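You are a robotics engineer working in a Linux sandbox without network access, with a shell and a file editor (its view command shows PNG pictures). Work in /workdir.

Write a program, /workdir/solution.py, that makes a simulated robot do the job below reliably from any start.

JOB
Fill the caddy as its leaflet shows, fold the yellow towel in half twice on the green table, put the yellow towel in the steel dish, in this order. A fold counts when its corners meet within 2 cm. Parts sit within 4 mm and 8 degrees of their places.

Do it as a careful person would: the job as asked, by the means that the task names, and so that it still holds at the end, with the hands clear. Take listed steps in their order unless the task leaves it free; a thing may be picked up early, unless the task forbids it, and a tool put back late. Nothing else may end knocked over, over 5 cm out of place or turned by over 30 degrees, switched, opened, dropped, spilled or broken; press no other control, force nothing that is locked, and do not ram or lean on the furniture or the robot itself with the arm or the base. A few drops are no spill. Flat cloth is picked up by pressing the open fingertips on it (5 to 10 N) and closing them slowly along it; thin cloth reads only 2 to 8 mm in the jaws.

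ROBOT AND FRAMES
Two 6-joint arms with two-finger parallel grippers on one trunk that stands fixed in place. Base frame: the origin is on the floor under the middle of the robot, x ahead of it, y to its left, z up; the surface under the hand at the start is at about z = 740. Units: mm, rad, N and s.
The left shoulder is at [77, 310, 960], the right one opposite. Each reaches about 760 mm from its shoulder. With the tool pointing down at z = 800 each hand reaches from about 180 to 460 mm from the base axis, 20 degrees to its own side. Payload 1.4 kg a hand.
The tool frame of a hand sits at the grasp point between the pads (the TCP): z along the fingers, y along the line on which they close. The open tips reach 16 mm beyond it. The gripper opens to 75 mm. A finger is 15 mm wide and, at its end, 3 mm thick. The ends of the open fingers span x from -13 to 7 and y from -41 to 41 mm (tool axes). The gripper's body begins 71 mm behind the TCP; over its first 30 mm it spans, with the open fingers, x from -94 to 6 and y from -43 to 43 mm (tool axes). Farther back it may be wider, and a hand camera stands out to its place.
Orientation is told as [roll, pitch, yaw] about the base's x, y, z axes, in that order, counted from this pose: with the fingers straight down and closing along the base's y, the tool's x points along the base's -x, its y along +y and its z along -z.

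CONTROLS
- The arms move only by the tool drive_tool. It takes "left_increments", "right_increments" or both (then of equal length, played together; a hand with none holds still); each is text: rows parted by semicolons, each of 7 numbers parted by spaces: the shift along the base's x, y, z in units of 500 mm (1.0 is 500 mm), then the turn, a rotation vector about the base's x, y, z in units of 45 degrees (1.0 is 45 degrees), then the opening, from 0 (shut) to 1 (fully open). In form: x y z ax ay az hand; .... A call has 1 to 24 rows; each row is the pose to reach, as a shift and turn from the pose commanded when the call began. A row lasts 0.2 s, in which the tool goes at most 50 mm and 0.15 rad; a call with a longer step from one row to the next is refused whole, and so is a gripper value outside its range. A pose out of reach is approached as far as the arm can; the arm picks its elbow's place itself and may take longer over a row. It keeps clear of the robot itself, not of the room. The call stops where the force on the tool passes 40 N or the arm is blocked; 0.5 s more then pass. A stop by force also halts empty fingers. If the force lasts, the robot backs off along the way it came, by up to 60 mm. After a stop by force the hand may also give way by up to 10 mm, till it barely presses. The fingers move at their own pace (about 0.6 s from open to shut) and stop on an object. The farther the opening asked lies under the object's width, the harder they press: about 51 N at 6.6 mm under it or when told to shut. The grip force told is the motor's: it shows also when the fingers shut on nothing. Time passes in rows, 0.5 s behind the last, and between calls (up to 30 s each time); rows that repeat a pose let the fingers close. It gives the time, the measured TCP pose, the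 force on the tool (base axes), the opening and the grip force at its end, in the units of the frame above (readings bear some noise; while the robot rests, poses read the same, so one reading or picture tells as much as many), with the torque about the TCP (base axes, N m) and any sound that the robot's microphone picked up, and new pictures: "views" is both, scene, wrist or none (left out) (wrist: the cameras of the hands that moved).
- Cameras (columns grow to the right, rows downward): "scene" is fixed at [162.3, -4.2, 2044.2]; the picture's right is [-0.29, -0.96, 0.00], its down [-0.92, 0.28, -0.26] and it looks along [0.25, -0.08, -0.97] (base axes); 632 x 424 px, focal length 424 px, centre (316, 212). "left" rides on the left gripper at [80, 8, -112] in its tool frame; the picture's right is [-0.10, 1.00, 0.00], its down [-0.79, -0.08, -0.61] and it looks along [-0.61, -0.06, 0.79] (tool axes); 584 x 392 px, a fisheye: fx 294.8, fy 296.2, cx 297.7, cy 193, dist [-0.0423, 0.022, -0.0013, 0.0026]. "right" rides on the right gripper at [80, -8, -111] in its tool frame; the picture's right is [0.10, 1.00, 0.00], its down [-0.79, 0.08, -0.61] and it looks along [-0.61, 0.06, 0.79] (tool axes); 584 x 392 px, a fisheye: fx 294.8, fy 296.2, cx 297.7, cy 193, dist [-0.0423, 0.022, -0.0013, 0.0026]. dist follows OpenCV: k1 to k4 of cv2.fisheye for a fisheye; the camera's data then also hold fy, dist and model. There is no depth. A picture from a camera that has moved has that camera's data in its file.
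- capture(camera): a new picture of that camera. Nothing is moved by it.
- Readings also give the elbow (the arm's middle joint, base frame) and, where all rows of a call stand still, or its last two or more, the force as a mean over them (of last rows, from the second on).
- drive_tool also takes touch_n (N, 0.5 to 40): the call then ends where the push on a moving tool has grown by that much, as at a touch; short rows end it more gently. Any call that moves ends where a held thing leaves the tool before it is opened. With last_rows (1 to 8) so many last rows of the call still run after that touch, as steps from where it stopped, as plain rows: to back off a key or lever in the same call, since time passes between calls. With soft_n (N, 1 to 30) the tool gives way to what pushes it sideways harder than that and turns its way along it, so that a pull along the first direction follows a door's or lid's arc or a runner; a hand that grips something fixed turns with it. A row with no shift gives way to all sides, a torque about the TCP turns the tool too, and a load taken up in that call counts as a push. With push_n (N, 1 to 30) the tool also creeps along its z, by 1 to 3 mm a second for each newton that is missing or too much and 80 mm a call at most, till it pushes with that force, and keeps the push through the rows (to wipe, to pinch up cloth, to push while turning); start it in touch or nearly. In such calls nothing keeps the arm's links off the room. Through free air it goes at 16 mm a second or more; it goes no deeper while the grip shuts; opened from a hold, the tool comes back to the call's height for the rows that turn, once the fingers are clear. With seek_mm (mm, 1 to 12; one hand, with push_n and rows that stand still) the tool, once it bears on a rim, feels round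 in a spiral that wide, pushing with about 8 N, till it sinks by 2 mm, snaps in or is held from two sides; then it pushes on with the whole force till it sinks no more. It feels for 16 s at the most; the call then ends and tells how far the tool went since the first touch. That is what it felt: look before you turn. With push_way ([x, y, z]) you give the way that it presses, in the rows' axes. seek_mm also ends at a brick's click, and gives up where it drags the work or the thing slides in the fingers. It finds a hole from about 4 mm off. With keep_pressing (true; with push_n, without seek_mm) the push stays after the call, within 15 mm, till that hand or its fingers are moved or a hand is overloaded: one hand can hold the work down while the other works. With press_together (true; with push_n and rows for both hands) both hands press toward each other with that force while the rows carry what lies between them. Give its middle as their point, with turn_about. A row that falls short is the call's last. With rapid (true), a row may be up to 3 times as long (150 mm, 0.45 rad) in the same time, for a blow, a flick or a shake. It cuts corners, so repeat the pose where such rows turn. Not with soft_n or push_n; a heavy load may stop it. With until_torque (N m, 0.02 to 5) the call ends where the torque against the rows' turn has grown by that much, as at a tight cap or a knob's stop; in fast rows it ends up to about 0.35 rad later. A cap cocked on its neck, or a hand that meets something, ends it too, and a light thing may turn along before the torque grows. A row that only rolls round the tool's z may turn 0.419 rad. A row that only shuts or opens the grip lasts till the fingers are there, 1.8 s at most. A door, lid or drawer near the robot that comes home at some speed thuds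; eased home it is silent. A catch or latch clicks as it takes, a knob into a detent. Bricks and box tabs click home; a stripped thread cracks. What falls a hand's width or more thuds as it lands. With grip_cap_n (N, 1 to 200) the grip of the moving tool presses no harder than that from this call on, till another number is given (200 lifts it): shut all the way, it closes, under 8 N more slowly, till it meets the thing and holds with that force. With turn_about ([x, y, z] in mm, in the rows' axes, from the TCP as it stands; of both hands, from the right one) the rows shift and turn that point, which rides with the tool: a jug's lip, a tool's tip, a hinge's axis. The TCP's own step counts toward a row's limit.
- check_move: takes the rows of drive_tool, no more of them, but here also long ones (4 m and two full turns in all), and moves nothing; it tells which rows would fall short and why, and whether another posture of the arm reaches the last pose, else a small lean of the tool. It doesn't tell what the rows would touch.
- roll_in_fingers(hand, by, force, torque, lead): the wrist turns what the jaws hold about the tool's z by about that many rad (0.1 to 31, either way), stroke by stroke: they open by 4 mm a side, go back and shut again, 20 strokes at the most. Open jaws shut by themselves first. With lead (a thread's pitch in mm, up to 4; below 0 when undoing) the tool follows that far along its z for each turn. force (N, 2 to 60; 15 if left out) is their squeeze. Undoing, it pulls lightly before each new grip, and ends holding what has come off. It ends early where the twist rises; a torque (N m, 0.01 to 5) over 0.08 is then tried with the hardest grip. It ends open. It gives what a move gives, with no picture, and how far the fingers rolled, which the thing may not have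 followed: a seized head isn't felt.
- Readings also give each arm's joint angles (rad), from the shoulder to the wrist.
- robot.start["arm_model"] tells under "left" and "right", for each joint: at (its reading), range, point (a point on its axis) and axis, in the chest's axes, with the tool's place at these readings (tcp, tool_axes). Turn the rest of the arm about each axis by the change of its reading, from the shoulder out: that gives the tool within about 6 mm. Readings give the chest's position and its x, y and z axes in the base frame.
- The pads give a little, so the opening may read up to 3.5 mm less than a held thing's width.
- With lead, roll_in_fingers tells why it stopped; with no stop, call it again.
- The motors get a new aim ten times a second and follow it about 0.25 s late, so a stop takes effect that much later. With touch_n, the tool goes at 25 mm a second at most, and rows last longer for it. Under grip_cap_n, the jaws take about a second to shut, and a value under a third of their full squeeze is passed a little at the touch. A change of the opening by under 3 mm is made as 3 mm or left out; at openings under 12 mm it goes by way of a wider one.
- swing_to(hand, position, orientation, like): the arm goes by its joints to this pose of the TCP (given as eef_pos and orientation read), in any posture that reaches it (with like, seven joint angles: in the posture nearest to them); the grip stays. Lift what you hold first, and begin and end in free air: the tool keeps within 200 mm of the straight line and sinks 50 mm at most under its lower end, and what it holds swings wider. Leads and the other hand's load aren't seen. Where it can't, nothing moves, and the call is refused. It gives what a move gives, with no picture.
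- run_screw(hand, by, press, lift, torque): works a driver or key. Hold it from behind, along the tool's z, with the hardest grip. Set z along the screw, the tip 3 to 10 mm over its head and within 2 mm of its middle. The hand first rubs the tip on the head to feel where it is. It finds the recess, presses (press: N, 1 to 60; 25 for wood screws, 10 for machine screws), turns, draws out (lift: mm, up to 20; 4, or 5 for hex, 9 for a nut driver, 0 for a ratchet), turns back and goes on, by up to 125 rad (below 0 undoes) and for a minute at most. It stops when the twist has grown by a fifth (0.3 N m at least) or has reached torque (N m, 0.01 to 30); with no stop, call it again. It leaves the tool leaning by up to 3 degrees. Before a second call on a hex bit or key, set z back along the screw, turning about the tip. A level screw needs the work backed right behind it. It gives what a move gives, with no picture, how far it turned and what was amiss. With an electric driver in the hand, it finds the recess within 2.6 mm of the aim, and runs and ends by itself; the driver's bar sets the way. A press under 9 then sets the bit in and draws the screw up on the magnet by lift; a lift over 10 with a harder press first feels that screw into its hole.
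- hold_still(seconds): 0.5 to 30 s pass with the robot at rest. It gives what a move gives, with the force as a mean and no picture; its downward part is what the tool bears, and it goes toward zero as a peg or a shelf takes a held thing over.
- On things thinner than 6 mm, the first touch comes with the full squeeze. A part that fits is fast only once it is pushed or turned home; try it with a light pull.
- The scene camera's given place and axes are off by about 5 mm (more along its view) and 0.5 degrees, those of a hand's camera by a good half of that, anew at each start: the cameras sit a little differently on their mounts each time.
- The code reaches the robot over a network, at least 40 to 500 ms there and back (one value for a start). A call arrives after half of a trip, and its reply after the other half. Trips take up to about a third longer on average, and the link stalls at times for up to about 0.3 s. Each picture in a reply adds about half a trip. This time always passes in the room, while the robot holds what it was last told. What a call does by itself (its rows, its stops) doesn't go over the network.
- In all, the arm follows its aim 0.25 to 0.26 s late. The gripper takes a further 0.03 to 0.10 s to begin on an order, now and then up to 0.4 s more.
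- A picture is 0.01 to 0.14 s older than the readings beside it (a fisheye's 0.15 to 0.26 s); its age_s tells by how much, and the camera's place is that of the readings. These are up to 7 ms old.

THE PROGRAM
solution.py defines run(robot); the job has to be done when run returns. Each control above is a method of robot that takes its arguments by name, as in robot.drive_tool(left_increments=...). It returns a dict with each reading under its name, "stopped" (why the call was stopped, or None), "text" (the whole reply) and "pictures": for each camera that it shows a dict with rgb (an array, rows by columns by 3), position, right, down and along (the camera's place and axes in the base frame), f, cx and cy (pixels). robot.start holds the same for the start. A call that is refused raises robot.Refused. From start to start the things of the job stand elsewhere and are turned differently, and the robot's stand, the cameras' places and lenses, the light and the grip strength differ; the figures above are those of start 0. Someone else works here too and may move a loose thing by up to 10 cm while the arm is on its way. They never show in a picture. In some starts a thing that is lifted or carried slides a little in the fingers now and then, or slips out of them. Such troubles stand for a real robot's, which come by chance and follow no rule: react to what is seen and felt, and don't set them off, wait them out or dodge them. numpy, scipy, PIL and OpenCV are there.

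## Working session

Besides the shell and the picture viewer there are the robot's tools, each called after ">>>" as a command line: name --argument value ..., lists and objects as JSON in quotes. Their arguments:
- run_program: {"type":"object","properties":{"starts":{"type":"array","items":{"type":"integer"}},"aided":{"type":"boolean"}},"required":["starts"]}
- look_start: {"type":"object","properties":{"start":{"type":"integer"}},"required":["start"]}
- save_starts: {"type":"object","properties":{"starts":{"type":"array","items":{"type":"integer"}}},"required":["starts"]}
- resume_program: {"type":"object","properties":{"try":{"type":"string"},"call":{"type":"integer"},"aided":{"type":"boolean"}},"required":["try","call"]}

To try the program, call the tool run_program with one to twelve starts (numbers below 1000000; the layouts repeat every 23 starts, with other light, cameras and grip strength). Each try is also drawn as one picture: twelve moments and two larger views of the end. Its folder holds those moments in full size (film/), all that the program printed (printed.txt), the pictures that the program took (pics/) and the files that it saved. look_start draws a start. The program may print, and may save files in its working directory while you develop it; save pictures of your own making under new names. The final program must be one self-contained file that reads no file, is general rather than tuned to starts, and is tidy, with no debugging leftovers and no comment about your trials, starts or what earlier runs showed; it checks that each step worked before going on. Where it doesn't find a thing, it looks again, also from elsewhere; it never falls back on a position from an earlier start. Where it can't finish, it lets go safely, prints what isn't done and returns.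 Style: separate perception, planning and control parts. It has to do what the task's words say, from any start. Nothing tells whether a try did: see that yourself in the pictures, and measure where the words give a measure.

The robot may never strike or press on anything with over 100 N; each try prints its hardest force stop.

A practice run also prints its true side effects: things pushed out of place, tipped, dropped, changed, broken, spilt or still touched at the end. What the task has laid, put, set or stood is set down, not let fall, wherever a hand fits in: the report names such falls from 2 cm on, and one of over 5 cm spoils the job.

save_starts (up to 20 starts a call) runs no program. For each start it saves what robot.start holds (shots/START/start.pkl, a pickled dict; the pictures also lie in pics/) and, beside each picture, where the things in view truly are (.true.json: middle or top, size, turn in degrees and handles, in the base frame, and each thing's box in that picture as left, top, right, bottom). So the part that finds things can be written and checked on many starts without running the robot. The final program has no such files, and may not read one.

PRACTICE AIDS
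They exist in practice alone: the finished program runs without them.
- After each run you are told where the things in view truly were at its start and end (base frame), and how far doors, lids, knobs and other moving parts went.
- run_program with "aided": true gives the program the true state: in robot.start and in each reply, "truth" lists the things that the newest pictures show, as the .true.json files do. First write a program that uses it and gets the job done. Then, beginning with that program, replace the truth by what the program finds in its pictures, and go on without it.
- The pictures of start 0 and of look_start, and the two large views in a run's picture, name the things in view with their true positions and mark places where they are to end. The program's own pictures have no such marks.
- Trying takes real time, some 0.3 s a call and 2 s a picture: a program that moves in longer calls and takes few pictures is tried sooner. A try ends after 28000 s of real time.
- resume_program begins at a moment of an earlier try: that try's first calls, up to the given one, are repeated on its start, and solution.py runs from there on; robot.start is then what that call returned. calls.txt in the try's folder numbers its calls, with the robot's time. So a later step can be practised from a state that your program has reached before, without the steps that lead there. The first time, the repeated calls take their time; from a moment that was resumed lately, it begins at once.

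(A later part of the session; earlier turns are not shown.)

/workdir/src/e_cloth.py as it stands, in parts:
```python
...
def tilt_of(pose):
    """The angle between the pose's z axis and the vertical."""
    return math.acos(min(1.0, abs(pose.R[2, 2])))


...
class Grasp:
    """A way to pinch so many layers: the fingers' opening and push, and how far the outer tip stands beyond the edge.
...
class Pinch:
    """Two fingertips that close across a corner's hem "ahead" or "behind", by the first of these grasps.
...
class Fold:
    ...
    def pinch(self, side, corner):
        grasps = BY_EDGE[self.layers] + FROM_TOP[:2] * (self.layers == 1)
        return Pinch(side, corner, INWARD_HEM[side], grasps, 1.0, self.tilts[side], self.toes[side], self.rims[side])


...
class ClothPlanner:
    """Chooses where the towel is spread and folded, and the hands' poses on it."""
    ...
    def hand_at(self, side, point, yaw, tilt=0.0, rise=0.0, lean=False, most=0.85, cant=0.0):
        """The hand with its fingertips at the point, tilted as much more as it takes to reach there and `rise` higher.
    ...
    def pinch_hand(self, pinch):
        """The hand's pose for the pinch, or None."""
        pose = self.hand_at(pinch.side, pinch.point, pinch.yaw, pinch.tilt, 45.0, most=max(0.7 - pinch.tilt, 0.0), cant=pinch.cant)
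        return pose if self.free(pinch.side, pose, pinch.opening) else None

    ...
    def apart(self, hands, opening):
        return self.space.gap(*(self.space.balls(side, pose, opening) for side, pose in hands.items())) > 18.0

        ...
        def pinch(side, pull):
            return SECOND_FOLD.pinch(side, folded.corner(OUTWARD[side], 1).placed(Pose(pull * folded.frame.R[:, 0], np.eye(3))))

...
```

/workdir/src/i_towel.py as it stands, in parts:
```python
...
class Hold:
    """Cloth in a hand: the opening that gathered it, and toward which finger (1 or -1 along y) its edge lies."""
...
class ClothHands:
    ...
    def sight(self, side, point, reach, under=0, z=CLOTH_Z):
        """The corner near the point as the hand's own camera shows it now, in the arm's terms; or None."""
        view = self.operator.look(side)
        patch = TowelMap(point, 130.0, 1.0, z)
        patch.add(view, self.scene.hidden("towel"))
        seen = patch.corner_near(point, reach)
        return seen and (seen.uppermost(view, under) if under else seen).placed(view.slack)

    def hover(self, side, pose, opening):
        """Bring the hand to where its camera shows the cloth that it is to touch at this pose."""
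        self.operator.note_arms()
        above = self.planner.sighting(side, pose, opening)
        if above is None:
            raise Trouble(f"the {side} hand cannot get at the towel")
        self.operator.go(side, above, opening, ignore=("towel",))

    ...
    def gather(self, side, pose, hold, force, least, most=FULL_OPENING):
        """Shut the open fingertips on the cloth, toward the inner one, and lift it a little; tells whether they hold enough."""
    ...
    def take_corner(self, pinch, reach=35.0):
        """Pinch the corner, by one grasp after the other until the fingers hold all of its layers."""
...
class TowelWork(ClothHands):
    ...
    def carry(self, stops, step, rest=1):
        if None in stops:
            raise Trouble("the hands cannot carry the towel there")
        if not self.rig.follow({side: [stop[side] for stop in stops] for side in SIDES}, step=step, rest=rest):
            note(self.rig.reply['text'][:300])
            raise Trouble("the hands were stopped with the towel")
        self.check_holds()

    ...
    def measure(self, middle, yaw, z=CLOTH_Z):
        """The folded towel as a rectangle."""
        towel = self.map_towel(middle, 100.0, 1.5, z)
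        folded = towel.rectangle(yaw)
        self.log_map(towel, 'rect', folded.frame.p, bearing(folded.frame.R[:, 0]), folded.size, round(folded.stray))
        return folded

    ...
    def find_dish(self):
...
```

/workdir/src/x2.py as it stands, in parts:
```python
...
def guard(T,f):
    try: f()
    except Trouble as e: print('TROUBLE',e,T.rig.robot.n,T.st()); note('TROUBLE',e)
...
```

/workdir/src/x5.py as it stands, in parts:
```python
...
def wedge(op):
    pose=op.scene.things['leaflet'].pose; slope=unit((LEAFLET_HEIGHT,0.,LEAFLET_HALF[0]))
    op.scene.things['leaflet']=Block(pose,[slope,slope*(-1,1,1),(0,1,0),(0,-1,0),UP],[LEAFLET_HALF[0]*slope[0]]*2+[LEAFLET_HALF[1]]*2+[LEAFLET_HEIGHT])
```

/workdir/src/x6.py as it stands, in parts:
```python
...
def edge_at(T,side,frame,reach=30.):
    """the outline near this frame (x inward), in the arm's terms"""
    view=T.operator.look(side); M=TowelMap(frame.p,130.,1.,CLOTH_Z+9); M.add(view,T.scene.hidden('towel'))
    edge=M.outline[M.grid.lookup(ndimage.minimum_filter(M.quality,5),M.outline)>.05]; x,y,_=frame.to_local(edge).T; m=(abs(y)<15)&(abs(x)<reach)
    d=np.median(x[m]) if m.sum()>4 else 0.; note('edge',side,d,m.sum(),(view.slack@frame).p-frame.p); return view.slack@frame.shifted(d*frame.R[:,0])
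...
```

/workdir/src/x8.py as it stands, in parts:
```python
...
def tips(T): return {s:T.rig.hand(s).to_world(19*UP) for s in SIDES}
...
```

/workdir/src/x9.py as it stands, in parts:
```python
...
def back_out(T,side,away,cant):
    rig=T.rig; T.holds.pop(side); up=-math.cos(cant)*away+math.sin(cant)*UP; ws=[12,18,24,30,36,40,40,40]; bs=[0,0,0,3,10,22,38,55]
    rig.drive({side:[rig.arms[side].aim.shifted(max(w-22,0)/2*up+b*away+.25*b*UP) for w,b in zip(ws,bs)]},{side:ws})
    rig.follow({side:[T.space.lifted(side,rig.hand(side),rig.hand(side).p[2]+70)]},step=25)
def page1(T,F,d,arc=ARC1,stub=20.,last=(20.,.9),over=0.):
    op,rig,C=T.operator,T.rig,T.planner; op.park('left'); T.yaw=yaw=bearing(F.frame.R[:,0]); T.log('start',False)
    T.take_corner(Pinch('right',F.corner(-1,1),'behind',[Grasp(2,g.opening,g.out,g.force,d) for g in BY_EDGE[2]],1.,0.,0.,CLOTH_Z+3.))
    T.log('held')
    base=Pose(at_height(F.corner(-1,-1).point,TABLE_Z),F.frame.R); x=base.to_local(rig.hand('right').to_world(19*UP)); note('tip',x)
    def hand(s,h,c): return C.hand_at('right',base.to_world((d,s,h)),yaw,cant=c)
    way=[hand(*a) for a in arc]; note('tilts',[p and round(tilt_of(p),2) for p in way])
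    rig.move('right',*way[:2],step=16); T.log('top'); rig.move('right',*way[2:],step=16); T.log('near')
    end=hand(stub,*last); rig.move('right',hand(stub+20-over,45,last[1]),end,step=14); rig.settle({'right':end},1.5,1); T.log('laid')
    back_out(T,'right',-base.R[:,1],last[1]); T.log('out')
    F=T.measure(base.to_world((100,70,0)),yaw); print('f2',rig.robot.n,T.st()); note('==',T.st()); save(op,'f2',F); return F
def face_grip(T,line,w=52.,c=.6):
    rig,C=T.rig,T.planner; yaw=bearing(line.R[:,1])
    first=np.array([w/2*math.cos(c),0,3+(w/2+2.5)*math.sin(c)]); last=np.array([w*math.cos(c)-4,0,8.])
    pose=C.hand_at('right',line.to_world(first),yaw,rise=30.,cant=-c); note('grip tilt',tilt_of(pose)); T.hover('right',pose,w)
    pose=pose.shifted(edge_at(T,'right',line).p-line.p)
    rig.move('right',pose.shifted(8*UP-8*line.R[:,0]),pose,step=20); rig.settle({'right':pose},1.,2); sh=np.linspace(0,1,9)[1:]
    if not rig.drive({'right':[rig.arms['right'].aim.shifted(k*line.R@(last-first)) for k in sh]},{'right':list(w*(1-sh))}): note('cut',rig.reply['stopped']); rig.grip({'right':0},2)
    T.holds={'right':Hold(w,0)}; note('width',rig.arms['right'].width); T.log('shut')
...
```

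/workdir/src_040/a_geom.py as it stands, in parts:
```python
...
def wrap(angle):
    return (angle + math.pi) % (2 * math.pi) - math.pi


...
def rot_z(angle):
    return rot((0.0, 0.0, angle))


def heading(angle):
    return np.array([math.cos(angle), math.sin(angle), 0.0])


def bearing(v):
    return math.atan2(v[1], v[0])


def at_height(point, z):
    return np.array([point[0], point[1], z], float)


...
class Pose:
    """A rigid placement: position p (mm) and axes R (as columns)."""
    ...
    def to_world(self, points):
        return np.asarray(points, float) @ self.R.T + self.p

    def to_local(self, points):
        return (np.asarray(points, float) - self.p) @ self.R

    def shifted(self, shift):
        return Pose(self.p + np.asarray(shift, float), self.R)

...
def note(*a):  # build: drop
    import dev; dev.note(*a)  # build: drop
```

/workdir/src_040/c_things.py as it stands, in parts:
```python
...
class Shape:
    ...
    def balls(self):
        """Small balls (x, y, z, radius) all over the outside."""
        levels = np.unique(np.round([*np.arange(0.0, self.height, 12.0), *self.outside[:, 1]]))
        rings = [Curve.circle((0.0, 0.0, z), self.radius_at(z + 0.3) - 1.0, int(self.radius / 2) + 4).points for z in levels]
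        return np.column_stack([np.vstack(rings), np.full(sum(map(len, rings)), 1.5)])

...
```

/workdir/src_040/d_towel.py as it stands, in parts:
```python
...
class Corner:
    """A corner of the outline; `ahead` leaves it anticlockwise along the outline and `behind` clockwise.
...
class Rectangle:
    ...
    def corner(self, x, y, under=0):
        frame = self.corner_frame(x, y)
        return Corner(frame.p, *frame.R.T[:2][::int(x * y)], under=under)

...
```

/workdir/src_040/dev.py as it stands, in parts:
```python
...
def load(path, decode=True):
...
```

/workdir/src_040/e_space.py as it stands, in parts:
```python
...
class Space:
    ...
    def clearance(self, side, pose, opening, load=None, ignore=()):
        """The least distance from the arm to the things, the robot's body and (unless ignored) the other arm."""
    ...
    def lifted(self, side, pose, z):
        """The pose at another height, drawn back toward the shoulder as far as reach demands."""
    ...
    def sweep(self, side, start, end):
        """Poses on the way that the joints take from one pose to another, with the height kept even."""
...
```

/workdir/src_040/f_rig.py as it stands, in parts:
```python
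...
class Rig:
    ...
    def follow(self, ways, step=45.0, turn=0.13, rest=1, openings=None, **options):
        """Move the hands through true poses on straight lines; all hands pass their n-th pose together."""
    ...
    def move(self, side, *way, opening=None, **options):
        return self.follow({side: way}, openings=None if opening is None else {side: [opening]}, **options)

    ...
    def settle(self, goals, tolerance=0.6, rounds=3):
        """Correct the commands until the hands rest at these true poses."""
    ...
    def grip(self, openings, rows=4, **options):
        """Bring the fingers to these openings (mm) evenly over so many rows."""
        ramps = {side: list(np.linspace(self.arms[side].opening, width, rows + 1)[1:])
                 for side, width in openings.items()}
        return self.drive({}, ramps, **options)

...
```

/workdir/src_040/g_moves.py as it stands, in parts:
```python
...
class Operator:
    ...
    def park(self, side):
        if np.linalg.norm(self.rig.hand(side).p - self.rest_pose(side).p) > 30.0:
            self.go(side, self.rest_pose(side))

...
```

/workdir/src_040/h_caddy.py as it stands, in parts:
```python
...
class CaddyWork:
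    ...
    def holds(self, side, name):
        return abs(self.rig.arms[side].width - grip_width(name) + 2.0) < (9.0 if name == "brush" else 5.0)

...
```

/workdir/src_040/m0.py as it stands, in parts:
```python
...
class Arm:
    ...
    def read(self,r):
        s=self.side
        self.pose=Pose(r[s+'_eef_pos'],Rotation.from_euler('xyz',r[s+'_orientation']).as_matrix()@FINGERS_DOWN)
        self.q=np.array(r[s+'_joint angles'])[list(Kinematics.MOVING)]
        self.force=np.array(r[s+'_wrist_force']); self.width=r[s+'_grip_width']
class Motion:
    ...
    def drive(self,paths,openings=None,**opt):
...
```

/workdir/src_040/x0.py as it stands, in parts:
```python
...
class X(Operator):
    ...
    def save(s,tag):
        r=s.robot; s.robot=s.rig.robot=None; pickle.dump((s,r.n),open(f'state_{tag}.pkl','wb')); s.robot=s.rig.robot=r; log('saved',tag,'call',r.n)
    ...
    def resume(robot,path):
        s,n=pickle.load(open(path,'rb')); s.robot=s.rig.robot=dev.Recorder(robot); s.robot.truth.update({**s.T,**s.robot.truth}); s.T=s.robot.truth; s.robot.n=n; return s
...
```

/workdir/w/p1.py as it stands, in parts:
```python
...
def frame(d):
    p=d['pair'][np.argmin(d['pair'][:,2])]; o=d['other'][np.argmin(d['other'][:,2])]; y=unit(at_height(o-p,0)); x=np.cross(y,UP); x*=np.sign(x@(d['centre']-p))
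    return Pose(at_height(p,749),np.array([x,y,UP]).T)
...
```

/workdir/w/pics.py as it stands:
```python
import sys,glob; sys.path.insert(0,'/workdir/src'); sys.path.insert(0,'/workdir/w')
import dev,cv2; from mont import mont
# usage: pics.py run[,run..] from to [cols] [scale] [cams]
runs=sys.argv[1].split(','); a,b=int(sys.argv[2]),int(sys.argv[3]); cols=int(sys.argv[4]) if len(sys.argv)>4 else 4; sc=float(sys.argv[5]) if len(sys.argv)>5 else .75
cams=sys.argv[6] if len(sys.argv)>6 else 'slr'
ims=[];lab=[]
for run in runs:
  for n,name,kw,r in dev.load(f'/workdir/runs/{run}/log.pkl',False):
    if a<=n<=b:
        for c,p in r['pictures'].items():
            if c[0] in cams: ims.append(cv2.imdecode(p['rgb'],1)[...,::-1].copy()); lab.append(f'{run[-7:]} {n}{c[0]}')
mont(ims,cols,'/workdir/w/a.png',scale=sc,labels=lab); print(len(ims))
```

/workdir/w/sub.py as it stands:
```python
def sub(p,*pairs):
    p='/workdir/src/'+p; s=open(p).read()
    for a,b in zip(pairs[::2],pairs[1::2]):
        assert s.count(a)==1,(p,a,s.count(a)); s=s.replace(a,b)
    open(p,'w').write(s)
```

```bash
cd /tmp/rp; cat > /workdir/w/q10.py <<'EOF'
import sys,pickle; sys.path.insert(0,'/workdir/src')
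from x9 import *
op,n,truth,F=pickle.load(open('/workdir/runs/054_start54/state_f2.pkl','rb'))
print(op.scene.things['dish'].pose.p,op.scene.things['dish'].pose.R); print(truth['steel dish'])
EOF
python /workdir/w/q10.py; sed -n 296,359p /workdir/src/c_things.py
```

```text
[ 340.2 -491.5  755. ] [[ 1.  0.  0.]
 [-0.  1.  0.]
 [ 0.  0.  1.]]
{'name': 'steel dish', 'centre': [345.0, -485.0, 755.0], 'size': [215.0, 285.0, 30.0], 'yaw': -90.0, 'tilt': 0, 'foot_top_z': [740.0, 770.0], 'call': 365}
    return np.diag(np.square([shift, shift, rise, tip, tip, 1e-4]))


DISH_HALF = np.array([142.5, 107.5, 15.0])
DISH_FLOOR = TABLE_Z + 4.0
LEAFLET_HALF = np.array([96.5, 210.0])
LEAFLET_HEIGHT = 266.0


def top_view(views, points, colour):
    """How well the points suit a colour, as a mean over the views that see them, the steeper ones foremost."""
    total, weights = np.zeros(points.shape[:-1]), np.zeros(points.shape[:-1])
    for view in views:
        suits = np.sqrt(likeness(view.colours(points), COLOUR_NAMES.index(colour)))
        weight = np.isfinite(suits) * np.clip(-line_of_sight(view.camera.pose.p, points)[0][..., 2] - 0.3, 0, 1) ** 2
        total, weights = total + np.nan_to_num(suits) * weight, weights + weight
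    return total / (weights + 0.01)


def search_slab(layer, grid, yaws, half, ring):
    """The best match (score from -1 to 1, level pose) of a rectangle that is positive in the layer.

    `ring` tells for points in the rectangle's frame whether the layer is to be negative there.
    """
    cells = int((math.hypot(*half) + 30.0) / grid.cell)
    offsets = (np.stack(np.indices((2 * cells + 1,) * 2), axis=-1) - cells) * grid.cell
    best = (-np.inf, None)
    for yaw in yaws:
        local = offsets @ rot_z(yaw)[:2, :2]
        beyond = np.max(np.abs(local) - half, axis=-1)
        inside, outside = beyond < 0, (beyond > 0) & (beyond < 20.0) & ring(local)
        kernel = 0.5 * (inside / inside.sum() - outside / outside.sum())
        score = cv2.filter2D(layer.astype(np.float32), -1, kernel.astype(np.float32), borderType=cv2.BORDER_CONSTANT)
        cell = np.unravel_index(score.argmax(), score.shape)
        if score[cell] > best[0]:
            best = (float(score[cell]), Pose(grid.place(cell, TABLE_Z), grid.frame.R @ rot_z(yaw)))
    return best


def table_grid(calibration, cell):
    return Grid(-TABLE_HALF, TABLE_HALF, cell, calibration.table)


def search_dish(views, calibration):
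    """The steel dish as a block, or None."""
    grid = table_grid(calibration, 4.0)
    points = grid.points(TABLE_Z + 2 * DISH_HALF[2])
    layer = top_view(views, points, "steel") - top_view(views, points, "table")
    score, pose = search_slab(layer, grid, np.radians(np.arange(-90.0, 90.0, 2.0)), DISH_HALF[:2], lambda local: True)
    return Block.box(pose.shifted(DISH_HALF[2] * UP), DISH_HALF) if score > 0.3 else None


def search_leaflet(views, calibration):
    """The leaflet, which stands like a tent, as a block found by the foot of its front; or None."""
    grid = table_grid(calibration, 3.0)
    points = grid.points(TABLE_Z)
    layer = top_view(views, points, "paper") - top_view(views, points, "table")
    score, foot = search_slab(layer, grid, np.radians(np.arange(-50.0, 50.1, 2.0)), (7.0, LEAFLET_HALF[1]),
                              lambda local: local[..., 0] < 7.0)
    pose = foot @ Pose((LEAFLET_HALF[0] - 12.0, 0.0, 0.0), np.eye(3))
    slope = unit((LEAFLET_HEIGHT, 0.0, LEAFLET_HALF[0]))
    faces = [slope, slope * (-1, 1, 1), (0, 1, 0), (0, -1, 0), UP]
    distances = [LEAFLET_HALF[0] * slope[0]] * 2 + [LEAFLET_HALF[1]] * 2 + [LEAFLET_HEIGHT]
    return Block(pose, faces, distances) if score > 0.25 else None
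```

View /workdir/start0/pics/000_scene.png

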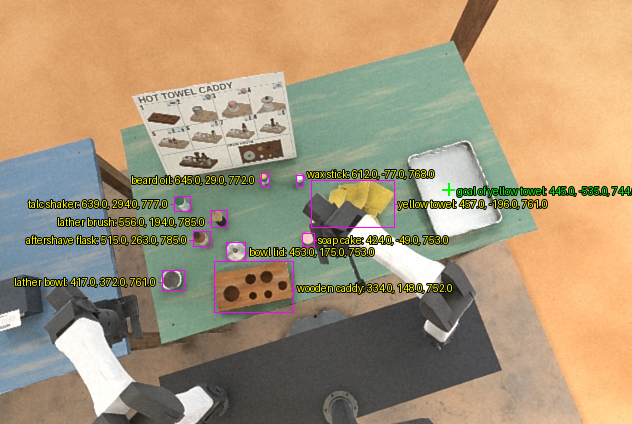

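```bash
cd /workdir; python - <<'EOF'
s=open('/workdir/src/x9.py').read(); s=s[:s.index('def face_grip')]
s+='''def face_grip(T,line,yaw,w=52.,c=.6):
    rig,C=T.rig,T.planner; sg=np.sign(np.cross(heading(yaw),line.R[:,0])[2])
    first=np.array([w/2*math.cos(c),0,3+(w/2+2.5)*math.sin(c)]); last=np.array([w*math.cos(c)-4,0,8.])
    pose=C.hand_at('right',line.to_world(first),yaw,rise=30.,cant=sg*c); note('grip tilt',tilt_of(pose)); T.hover('right',pose,w)
    pose=pose.shifted(edge_at(T,'right',line).p-line.p)
    rig.move('right',pose.shifted(8*UP-8*line.R[:,0]),pose,step=20); rig.settle({'right':pose},1.,2); sh=np.linspace(0,1,9)[1:]
    if not rig.drive({'right':[rig.arms['right'].aim.shifted(k*line.R@(last-first)) for k in sh]},{'right':list(w*(1-sh))}): note('cut',rig.reply['stopped']); rig.grip({'right':0},2)
    T.holds={'right':Hold(w,0)}; note('width',rig.arms['right'].width); T.log('shut')
def stow2(T,F,w=60.,c=.6,cant=.8,d=95.):
    op,rig,C=T.operator,T.rig,T.planner; op.park('left'); T.yaw=yaw=bearing(F.frame.R[:,0]); T.find_dish()
    line=Pose(at_height(F.frame.to_world((d-F.size[0]/2,-F.size[1]/2,0)),TABLE_Z),F.frame.R@rot_z(math.pi/2)); face_grip(T,line,yaw,w,c)
    def hand(base,s,h,c): return C.hand_at('right',base.to_world((0,s,h)),bearing(base.R[:,0]),cant=c)
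    dish=T.scene.things['dish'].pose; floor=Pose(at_height(dish.p,DISH_FLOOR),rot_z(wrap(2*bearing(dish.R[:,0]))/2)); base=Pose(line.p,F.frame.R)
    up=[hand(base,*a) for a in ((70,65,.55),(115,125,.3),(130,185,0.))]; way=[hand(floor,*a) for a in ((-72,185,0.),(-72,135,-.1),(-50,115,-.35),(-10,85,-.6),(28,50,-cant),(48,20,-cant))]
    note('tilts',[p and round(tilt_of(p),2) for p in up+way],[p and round(T.space.clearance('right',p,10.,ignore=('towel','dish'))) for p in up+way])
    rig.move('right',*up,step=18); T.log('lifted'); rig.move('right',*T.space.sweep('right',up[-1],way[0]),step=25,turn=.1,rest=3); T.log('over')
    rig.move('right',*way[1:4],step=14); T.log('half'); rig.move('right',*way[4:],step=14); rig.settle({'right':way[-1]},1.5,1); T.log('laid')
    T.holds={}; away=floor.R[:,1]; n=-math.cos(cant)*away+math.sin(cant)*UP; ws=[14,20,26,32,38,40,40,40]; bs=[0,0,0,3,10,22,38,55]
    rig.drive({'right':[rig.arms['right'].aim.shifted(max(w-22,0)/2*n+b*away+.7*b*UP) for w,b in zip(ws,bs)]},{'right':ws}); T.log('out')
    rig.follow({'right':[T.space.lifted('right',rig.hand('right'),rig.hand('right').p[2]+70)]},step=25)
    F=T.measure(dish.p,T.yaw,750.); print('dish',rig.robot.n,T.st()); note('==',T.st()); return F
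'''
open('/workdir/src/x9.py','w').write(s)
EOF
cat > solution.py <<'EOF'
import sys; sys.path.insert(0,'/workdir/src')
from x9 import *
def run(robot):
    op,F,_=resume(robot,'/workdir/runs/022_start54/state_f1b.pkl'); T=Dev(op); wedge(op)
    guard(T,lambda:stow2(T,page1(T,F,110.,stub=28.,last=(24.,1.))))
EOF
```

```text
(no output)
```

>>> resume_program --try "022_start54" --call 333 --aided true

```text
start 54: the program ran to its end; ended at 577 s after 3 calls; force stops 0; side effects: none; picture: runs/055_start54/film.png
truly, at the start (base frame, mm): wooden caddy middle [250.0, 231.0, 752.0], turned -95.0 degrees; lather bowl middle [384.0, 204.0, 761.0], turned -94.0 degrees; lather brush middle [252.0, 383.0, 785.0], turned -72.0 degrees; wax stick middle [560.0, 437.0, 768.0], turned -12.0 degrees; aftershave flask middle [431.0, 91.0, 785.0], turned -108.0 degrees; talc shaker middle [447.0, 218.0, 777.0], turned -97.0 degrees; beard oil middle [537.0, 152.0, 772.0], turned -37.0 degrees; soap cake middle [513.0, 29.0, 753.0], turned 155.0 degrees; bowl lid middle [487.0, 307.0, 753.0], turned 87.0 degrees; yellow towel middle [402.0, -67.0, 758.0], its own corners [[403.0, 20.0, 743.0], [307.0, -121.0, 749.0], [417.0, -231.0, 743.0], [489.0, -41.0, 743.0]], 35% lying open; green table top [510.0, -100.0, 740.0], turned -90.0 degrees; steel dish top [345.0, -485.0, 744.0], turned -90.0 degrees; caddy leaflet middle [725.0, 228.0, 873.0], turned -95.0 degrees; steel dish middle [345.0, -485.0, 755.0], turned -90.0 degrees
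truly, at the end (base frame, mm): wooden caddy middle [280.0, 257.0, 752.0], turned -90.0 degrees; lather bowl middle [267.0, 324.0, 768.0], turned -72.0 degrees; lather brush middle [301.0, 261.0, 792.0], turned -166.0 degrees; wax stick middle [251.0, 262.0, 775.0], turned -70.0 degrees; aftershave flask middle [299.0, 214.0, 792.0], turned -115.0 degrees; talc shaker middle [265.0, 170.0, 784.0], turned -118.0 degrees; beard oil middle [247.0, 217.0, 779.0], turned -90.0 degrees; bowl lid middle [268.0, 323.0, 796.0], turned 91.0 degrees; yellow towel middle [416.0, -50.0, 746.0], its own corners [[317.0, 89.0, 743.0], [323.0, 86.0, 750.0], [327.0, -189.0, 749.0], [312.0, -184.0, 743.0]], 53% lying open; green table top [510.0, -100.0, 740.0], turned -90.0 degrees; caddy leaflet middle [725.0, 228.0, 873.0], turned -95.0 degrees; label feeder middle [391.0, 880.0, 777.0], turned -90.0 degrees
TROUBLE the towel's corner is not where it was 336 pairs [317,89,743][6,-3,7] [312,-184,743][15,-5,6]
```

```bash
cd /workdir; cut -c1-220 runs/055_start54/dbg.txt; python w/pics.py 055_start54 345 470 4 .75 r
```

```text
333 start pairs [317,89,743][6,-3,7] [312,-184,743][15,-5,6] OLD tips
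336 sight right None
336 TROUBLE the towel's corner is not where it wasTraceback (most recent call last):
  File "/workdir/w/pics.py", line 12, in <module>
    mont(ims,cols,'/workdir/w/a.png',scale=sc,labels=lab); print(len(ims))
    ~~~~^^^^^^^^^^^^^^^^^^^^^^^^^^^^^^^^^^^^^^^^^^^^^^^^^
  File "/workdir/w/mont.py", line 4, in mont
    h=max(i.shape[0] for i in ims); w=max(i.shape[1] for i in ims)
ValueError: max() iterable argument is empty
```

View /workdir/w/a.png

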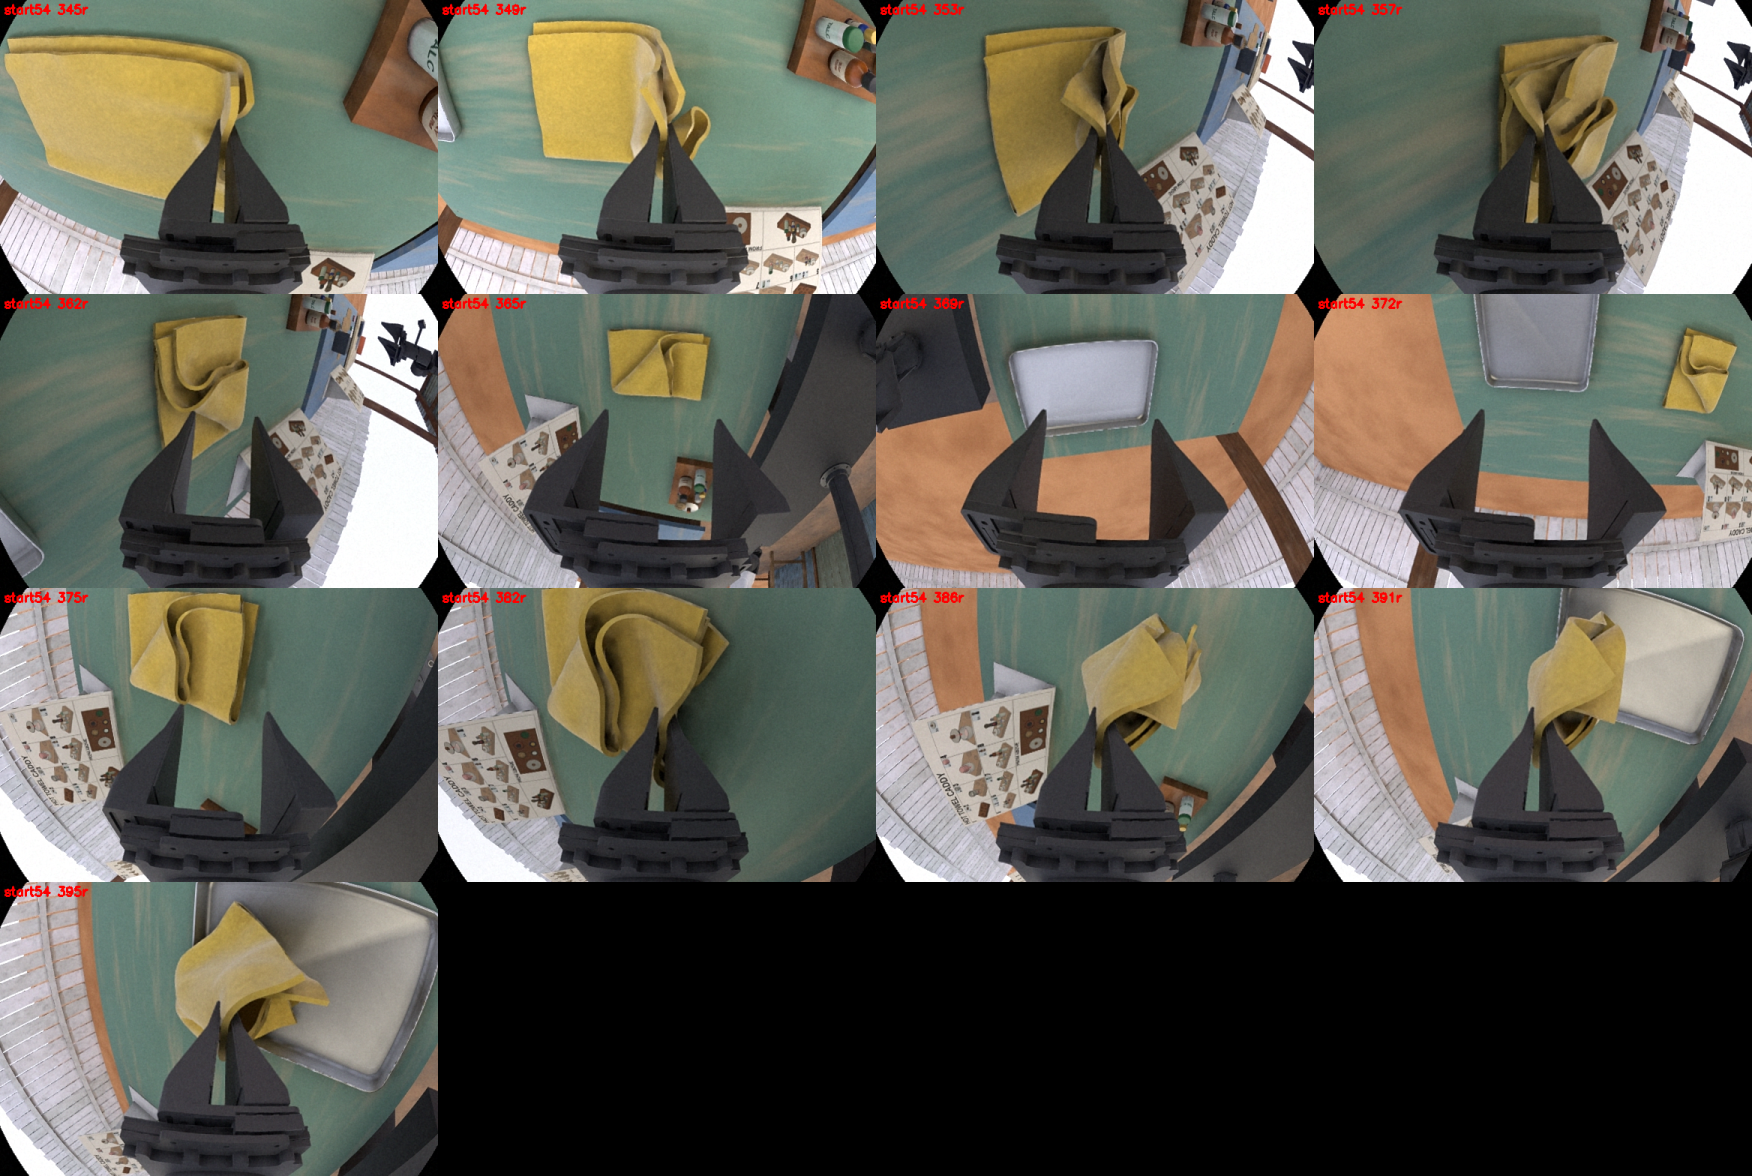

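```bash
cd /workdir; PYTHONPATH=w python - <<'EOF'
from sub import sub
sub('x9.py',"""    T.take_corner(Pinch('right',F.corner(-1,1),'behind',[Grasp(2,g.opening,g.out,g.force,d) for g in BY_EDGE[2]],1.,0.,0.,CLOTH_Z+3.))
""","""    def pinch(c,d): return Pinch('right',c,'behind',[Grasp(2,*grasp,d)],1.,0.,0.,CLOTH_Z+3.)
    c=F.corner(-1,1); T.hover('right',C.pinch_hand(pinch(c,55.)),grasp[0]); c=T.sight('right',c.point,35.,0,CLOTH_Z+3.); c=Corner(c.point,-F.frame.R[:,1],F.frame.R[:,0]); pose=C.pinch_hand(pinch(c,d))
    rig.move('right',pose.shifted(40*UP)); T.gather('right',pose,Hold(grasp[0],-np.sign(pose.R[:,1]@pinch(c,d).across)),grasp[2],3.)
""","last=(20.,.9),over=0.):","last=(20.,.9),over=0.,grasp=(48.,10.,11.)):")
EOF
```

```text
(no output)
```

>>> resume_program --try "022_start54" --call 333 --aided true

```text
start 54: the program ran to its end; ended at 686 s after 79 calls; force stops 0; side effects: none; picture: runs/056_start54/film.png
truly, at the start (base frame, mm): wooden caddy middle [250.0, 231.0, 752.0], turned -95.0 degrees; lather bowl middle [384.0, 204.0, 761.0], turned -94.0 degrees; lather brush middle [252.0, 383.0, 785.0], turned -72.0 degrees; wax stick middle [560.0, 437.0, 768.0], turned -12.0 degrees; aftershave flask middle [431.0, 91.0, 785.0], turned -108.0 degrees; talc shaker middle [447.0, 218.0, 777.0], turned -97.0 degrees; beard oil middle [537.0, 152.0, 772.0], turned -37.0 degrees; soap cake middle [513.0, 29.0, 753.0], turned 155.0 degrees; bowl lid middle [487.0, 307.0, 753.0], turned 87.0 degrees; yellow towel middle [402.0, -67.0, 758.0], its own corners [[403.0, 20.0, 743.0], [307.0, -121.0, 749.0], [417.0, -231.0, 743.0], [489.0, -41.0, 743.0]], 35% lying open; green table top [510.0, -100.0, 740.0], turned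 -90.0 degrees; steel dish top [345.0, -485.0, 744.0], turned -90.0 degrees; caddy leaflet middle [725.0, 228.0, 873.0], turned -95.0 degrees; steel dish middle [345.0, -485.0, 755.0], turned -90.0 degrees
truly, at the end (base frame, mm): wooden caddy middle [280.0, 257.0, 752.0], turned -90.0 degrees; lather bowl middle [267.0, 324.0, 768.0], turned -72.0 degrees; lather brush middle [301.0, 261.0, 792.0], turned -166.0 degrees; wax stick middle [251.0, 262.0, 775.0], turned -70.0 degrees; aftershave flask middle [299.0, 214.0, 792.0], turned -115.0 degrees; talc shaker middle [265.0, 170.0, 784.0], turned -118.0 degrees; beard oil middle [247.0, 217.0, 779.0], turned -90.0 degrees; bowl lid middle [268.0, 323.0, 796.0], turned 91.0 degrees; yellow towel middle [346.0, -489.0, 759.0], its own corners [[276.0, -400.0, 756.0], [360.0, -422.0, 786.0], [271.0, -424.0, 780.0], [214.0, -592.0, 777.0]], 36% lying open; green table top [510.0, -100.0, 740.0], turned -90.0 degrees; steel dish top [345.0, -485.0, 744.0], turned -90.0 degrees; steel dish middle [345.0, -485.0, 755.0], turned -90.0 degrees; label feeder middle [391.0, 880.0, 777.0], turned -90.0 degrees
f2 367 four 3210[310,-199,743] [14,-6,6] [103,-14,10] [55,7,12] max 104
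dish 412 pairs [276,-400,756][84,-20,30] [214,-592,777][53,169,3]
```

```bash
cd /workdir; cut -c1-220 runs/056_start54/dbg.txt; python w/pics.py 056_start54 345 470 4 .7 r
```

```text
333 start pairs [317,89,743][6,-3,7] [312,-184,743][15,-5,6] OLD tips
343 pinch right 48.0 11.0 tilt 21.38 width 6.2
346 held pairs [340,96,750][-7,-9,20] [313,-179,743][15,-5,6]  tips [418.  59. 760.]
346 tip [109.4 255.   20.2]
346 tilts [0.1, 0.05, 0.45, 0.8]
350 top pairs [387,43,830][-4,-5,15] [313,-178,743][15,-5,6]  tips [417. -23. 865.]
354 near four 3210[313,-178,743] [15,-5,6] [89,-7,28] [44,17,47] max 89  tips [ 421. -130.  824.]
359 laid four 3210[313,-184,743] [15,-5,6] [105,-5,12] [55,10,12] max 105  tips [ 420. -169.  765.]
364 out four 3210[310,-199,743] [14,-6,6] [103,-14,10] [55,7,12] max 104  tips
367 rect four 3210[310,-199,743] [14,-6,6] [103,-14,10] [55,7,12] max 104 [ 407.5 -139.8  743. ] -0.02 [201. 145.] 5
367 == four 3210[310,-199,743] [14,-6,6] [103,-14,10] [55,7,12] max 104
367 saved f2
374 dish [ 340.2 -491.5  755. ] [ 337.7 -487.8  755. ]
374 grip tilt 0.6
377 edge right -2.49 16 [ 0. -0.  0.]
380 width 11.4
383 shut four 3201[324,-199,745] [15,-3,14] [51,18,15] [95,23,22] max 97  tips [ 403. -169.  756.]
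383 tilts [0.55, 0.3, 0.05, 0.0, 0.1, 0.35, 0.6, 0.8, 0.8] [107, 104, 125, 106, 101, 106, 70, 65, 47]
387 lifted four 3210[326,-109,916] [12,12,19] [95,34,24] [19,27,24] max 101  tips [406. -78. 925.]
392 over four 3120[259,-583,922] [97,33,18] [13,13,18] [21,28,23] max 103  tips [ 338. -555.  925.]
396 half pairs [281,-463,838][76,-16,4] [214,-595,779][53,118,58]  tips [ 339. -492.  828.]
401 laid pairs [284,-402,777][76,-23,1] [214,-592,778][52,168,3]  tips [ 341. -440.  766.]
405 out pairs [276,-400,756][84,-20,30] [214,-592,777][53,169,3]  tips
412 rect pairs [276,-400,756][84,-20,30] [214,-592,777][53,169,3] [ 336.2 -508.1  750. ] -0.16 [189.4 227.6] 33
412 == pairs [276,-400,756][84,-20,30] [214,-592,777][53,169,3]
17
```

View /workdir/w/a.png

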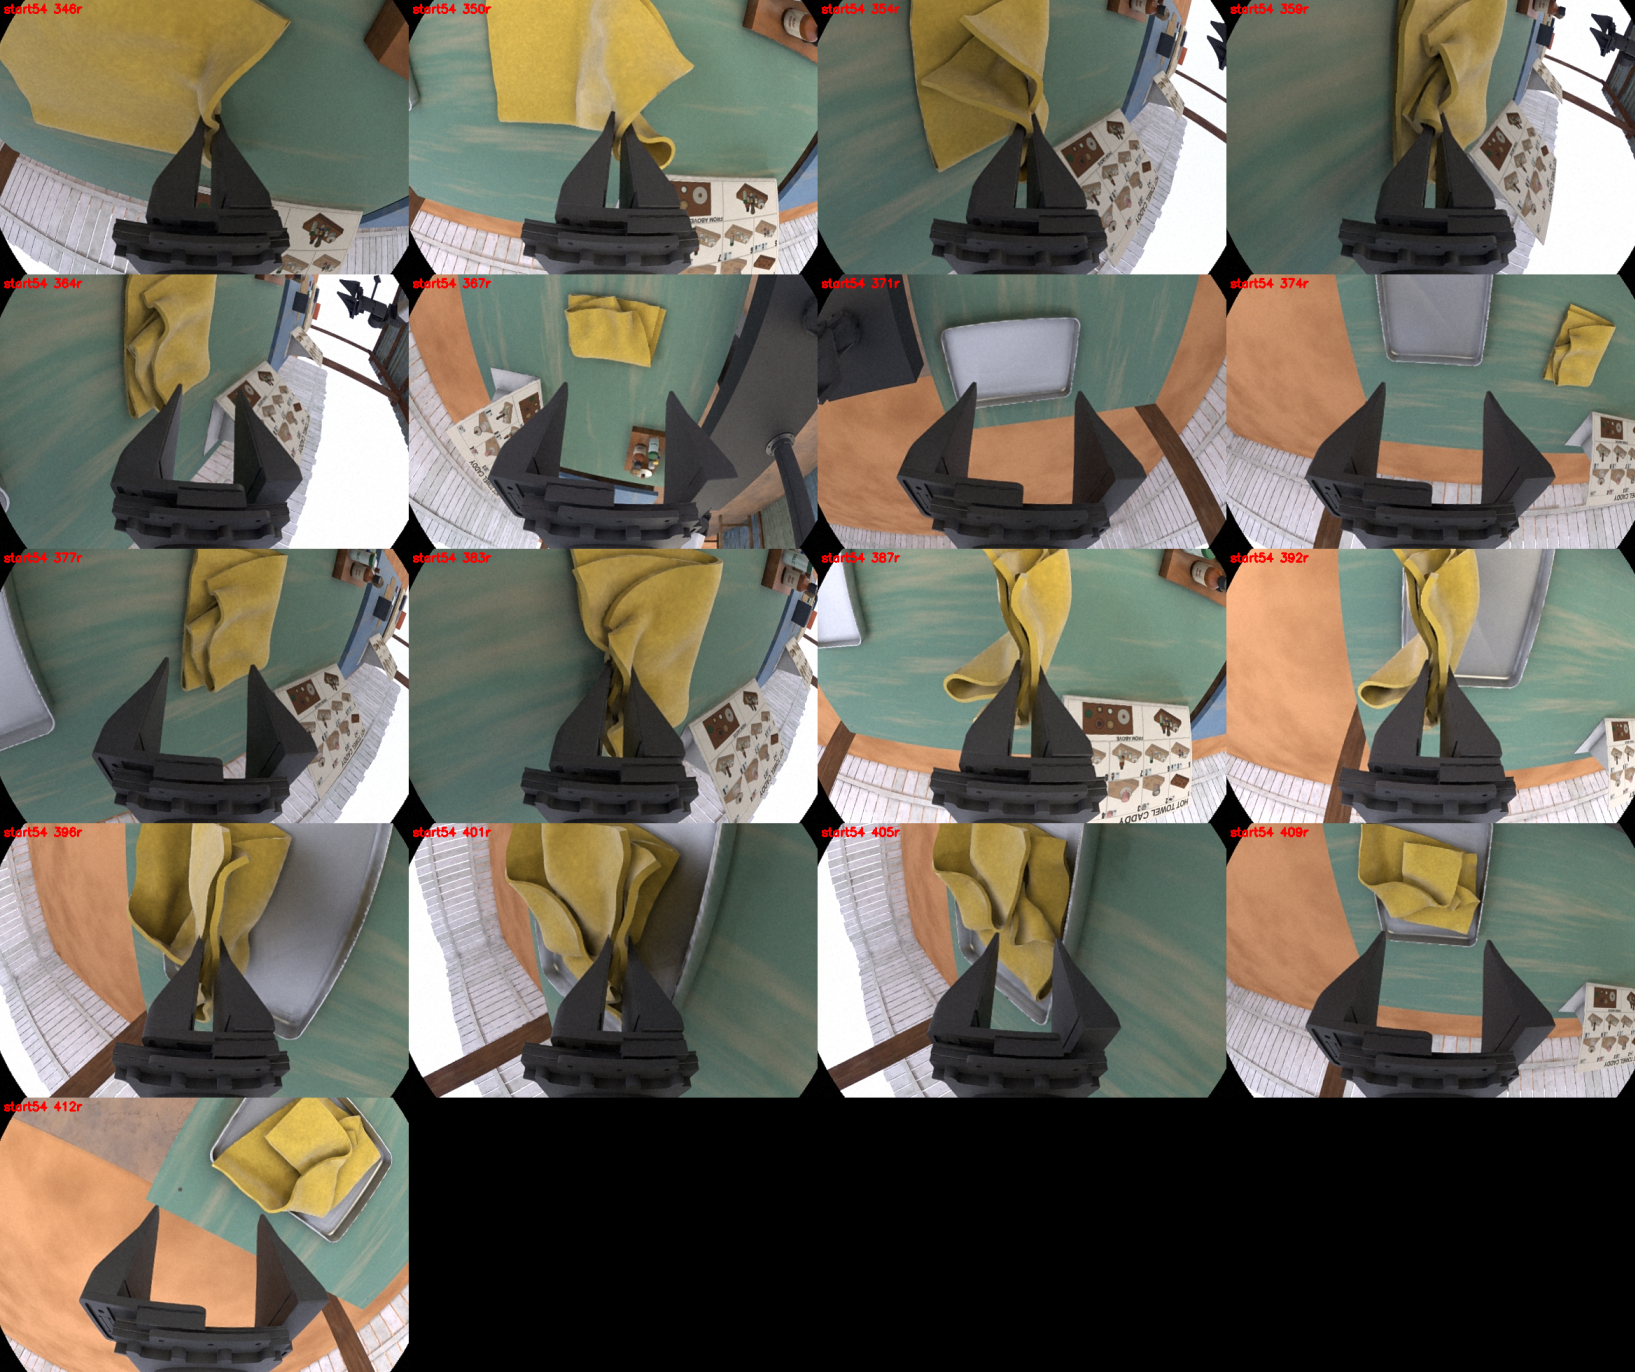

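```bash
cd /workdir; cat > w/q11.py <<'EOF'
import sys,pickle; sys.path.insert(0,'/workdir/src')
from x9 import *
op,n,truth,F,_=pickle.load(open('/workdir/runs/022_start54/state_f1b.pkl','rb')); wedge(op); C=ClothPlanner(op.space); S=op.space
def H(side,base,x,s,h,c,toe=0.,rise=0.): return C.hand_at(side,base.to_world((x,s,h)),toe,cant=c,rise=rise)
for x0,y0 in ((310,-196),(340,-196),(340,-235),(310,-160)):
  base=Pose((x0,y0,740),np.eye(3))
  for toe in (0,-.3,-.6):
    out=[]
    for (s,h,cr),(sl,hl,cl,w) in (((255,20,.35),(262,20,-.6,52)),((232,75,.3),(232,75,-.6,5)),((175,130,.3),(175,130,-.55,5)),((115,122,.45),(115,122,-.5,5)),((80,95,.7),(80,95,-.5,40))):
        R=H('right',base,38,s,h,cr); L=H('left',base,165,sl,hl,cl,toe)
        out.append(None if R is None or L is None else (round(S.gap(S.balls('right',R,5),S.balls('left',L,w))),round(tilt_of(R),2),round(tilt_of(L),2),round(S.clearance('left',L,w,ignore=('towel','arm')))))
    print(x0,y0,toe,out)
EOF
cd /tmp/rp; python /workdir/w/q11.py
```

```text
310 -196 0 [(21, 0.35, 0.6, 61), (19, 0.3, 0.6, 79), (18, 0.3, 0.55, 95), (8, 0.45, 0.52, 108), (20, 0.7, 0.54, 102)]
310 -196 -0.3 [(22, 0.35, 0.6, 41), (20, 0.3, 0.6, 63), (6, 0.3, 0.58, 96), (3, 0.45, 0.58, 103), (22, 0.7, 0.6, 97)]
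310 -196 -0.6 [(15, 0.35, 0.63, 46), (13, 0.3, 0.64, 67), (4, 0.3, 0.64, 94), (8, 0.45, 0.63, 96), (31, 0.7, 0.66, 90)]
340 -196 0 [(21, 0.35, 0.6, 35), (19, 0.3, 0.6, 51), (5, 0.3, 0.57, 85), (0, 0.45, 0.55, 92), (16, 0.7, 0.58, 85)]
340 -196 -0.3 [(16, 0.35, 0.61, 23), (13, 0.3, 0.62, 46), (-2, 0.3, 0.62, 79), (-1, 0.45, 0.63, 87), (21, 0.7, 0.66, 81)]
340 -196 -0.6 [(13, 0.35, 0.66, 27), (8, 0.3, 0.68, 48), (0, 0.3, 0.7, 76), (8, 0.45, 0.69, 78), (32, 0.7, 0.73, 72)]
340 -235 0 [(21, 0.35, 0.6, 32), (15, 0.3, 0.6, 54), (0, 0.3, 0.58, 89), (-7, 0.45, 0.6, 102), (11, 0.7, 0.66, 101)]
340 -235 -0.3 [(13, 0.35, 0.62, 26), (9, 0.3, 0.63, 48), (-5, 0.3, 0.64, 83), (-2, 0.45, 0.66, 90), (21, 0.7, 0.73, 90)]
340 -235 -0.6 [(13, 0.35, 0.66, 24), (8, 0.3, 0.68, 45), (0, 0.3, 0.73, 79), (9, 0.45, 0.76, 86), (33, 0.7, 0.8, 93)]
310 -160 0 [(21, 0.35, 0.6, 58), (19, 0.3, 0.6, 69), (18, 0.3, 0.55, 98), (16, 0.45, 0.5, 98), (25, 0.7, 0.51, 92)]
310 -160 -0.3 [(22, 0.35, 0.6, 44), (20, 0.3, 0.6, 66), (10, 0.3, 0.57, 93), (9, 0.45, 0.54, 94), (24, 0.7, 0.55, 88)]
310 -160 -0.6 [(17, 0.35, 0.62, 44), (16, 0.3, 0.63, 65), (6, 0.3, 0.62, 92), (9, 0.45, 0.6, 94), (30, 0.7, 0.63, 87)]
```

```bash
cd /workdir; cat > src/x10.py <<'EOF'
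"""dev-only: page turn in two hands that lean apart"""
from x9 import *
def vee(T,F,d=38.,far=165.,stub=26.,last=(24.,.9),grasp=(52.,10.,12.),drop=(85,92,.7)):
    op,rig,C=T.operator,T.rig,T.planner; op.park('left'); T.yaw=yaw=bearing(F.frame.R[:,0]); T.log('start',False)
    T.take_corner(Pinch('right',F.corner(-1,1),'behind',[Grasp(2,*grasp,d)]+[Grasp(2,g.opening,g.out,g.force,d) for g in BY_EDGE[2][2:]],1.,0.,0.,CLOTH_Z+3.)); T.log('held')
    base=Pose(at_height(F.corner(-1,-1).point,TABLE_Z),F.frame.R); tip=base.to_local(tips(T)['right']); note('tip',tip)
    def hand(side,x,s,h,c): return C.hand_at(side,base.to_world((x,s,h)),yaw,cant=c)
    def both(s,h,c,w=5.):
        for k in np.arange(0,.5,.05):
            H={'right':hand('right',d,s,h,c+k/2),'left':hand('left',far,s,h,-.6-k)}
            if None not in H.values() and C.apart(H,w): note('both',s,k); return H
    rig.move('right',hand('right',d,tip[1],22,.45),step=15)
    w,c=52.,.6; line=Pose(base.to_world((far,F.size[1]+5,0)),base.R@rot_z(-math.pi/2))
    first=np.array([w/2*math.cos(c),0,3+(w/2+2.5)*math.sin(c)]); end=np.array([w*math.cos(c)-4,0,8.])
    pose=C.hand_at('left',line.to_world(first),yaw,cant=-c); T.hover('left',pose,w); pose=pose.shifted(edge_at(T,'left',line).p-line.p)
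    rig.move('left',pose.shifted(8*UP-8*line.R[:,0]),pose,step=20); rig.settle({'left':pose},1.,2); sh=np.linspace(0,1,9)[1:]
    if not rig.drive({'left':[rig.arms['left'].aim.shifted(k*line.R@(end-first)) for k in sh]},{'left':list(w*(1-sh))}): note('cut',rig.reply['stopped']); rig.grip({'left':0},2)
    T.holds['left']=Hold(w,0); note('width',rig.arms['left'].width); T.log('shut')
    T.carry([both(232,75,.3),both(175,128,.3)],16.); T.log('top'); T.carry([both(120,120,.45),both(*drop,36.)],16.); T.log('near')
    T.holds.pop('left'); rig.grip({'left':36},3); h=rig.hand('left'); rig.move('left',h.shifted(-40*h.R[:,2]),h.shifted(-60*h.R[:,2]+60*base.R[:,1]),step=25); T.log('dropped')
    end=hand('right',d,stub,*last); rig.move('right',hand('right',d,stub+20,48,last[1]),end,step=14); rig.settle({'right':end},1.5,1); T.log('laid')
    back_out(T,'right',-base.R[:,1],last[1]); T.log('out')
    F=T.measure(base.to_world((100,70,0)),yaw); print('f2',rig.robot.n,T.st()); note('==',T.st()); save(op,'f2',F); return F
EOF
cat > solution.py <<'EOF'
import sys; sys.path.insert(0,'/workdir/src')
from x10 import *
def run(robot):
    op,F,_=resume(robot,'/workdir/runs/022_start54/state_f1b.pkl'); T=Dev(op); wedge(op)
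    guard(T,lambda:vee(T,F))
EOF
```

```text
(no output)
```

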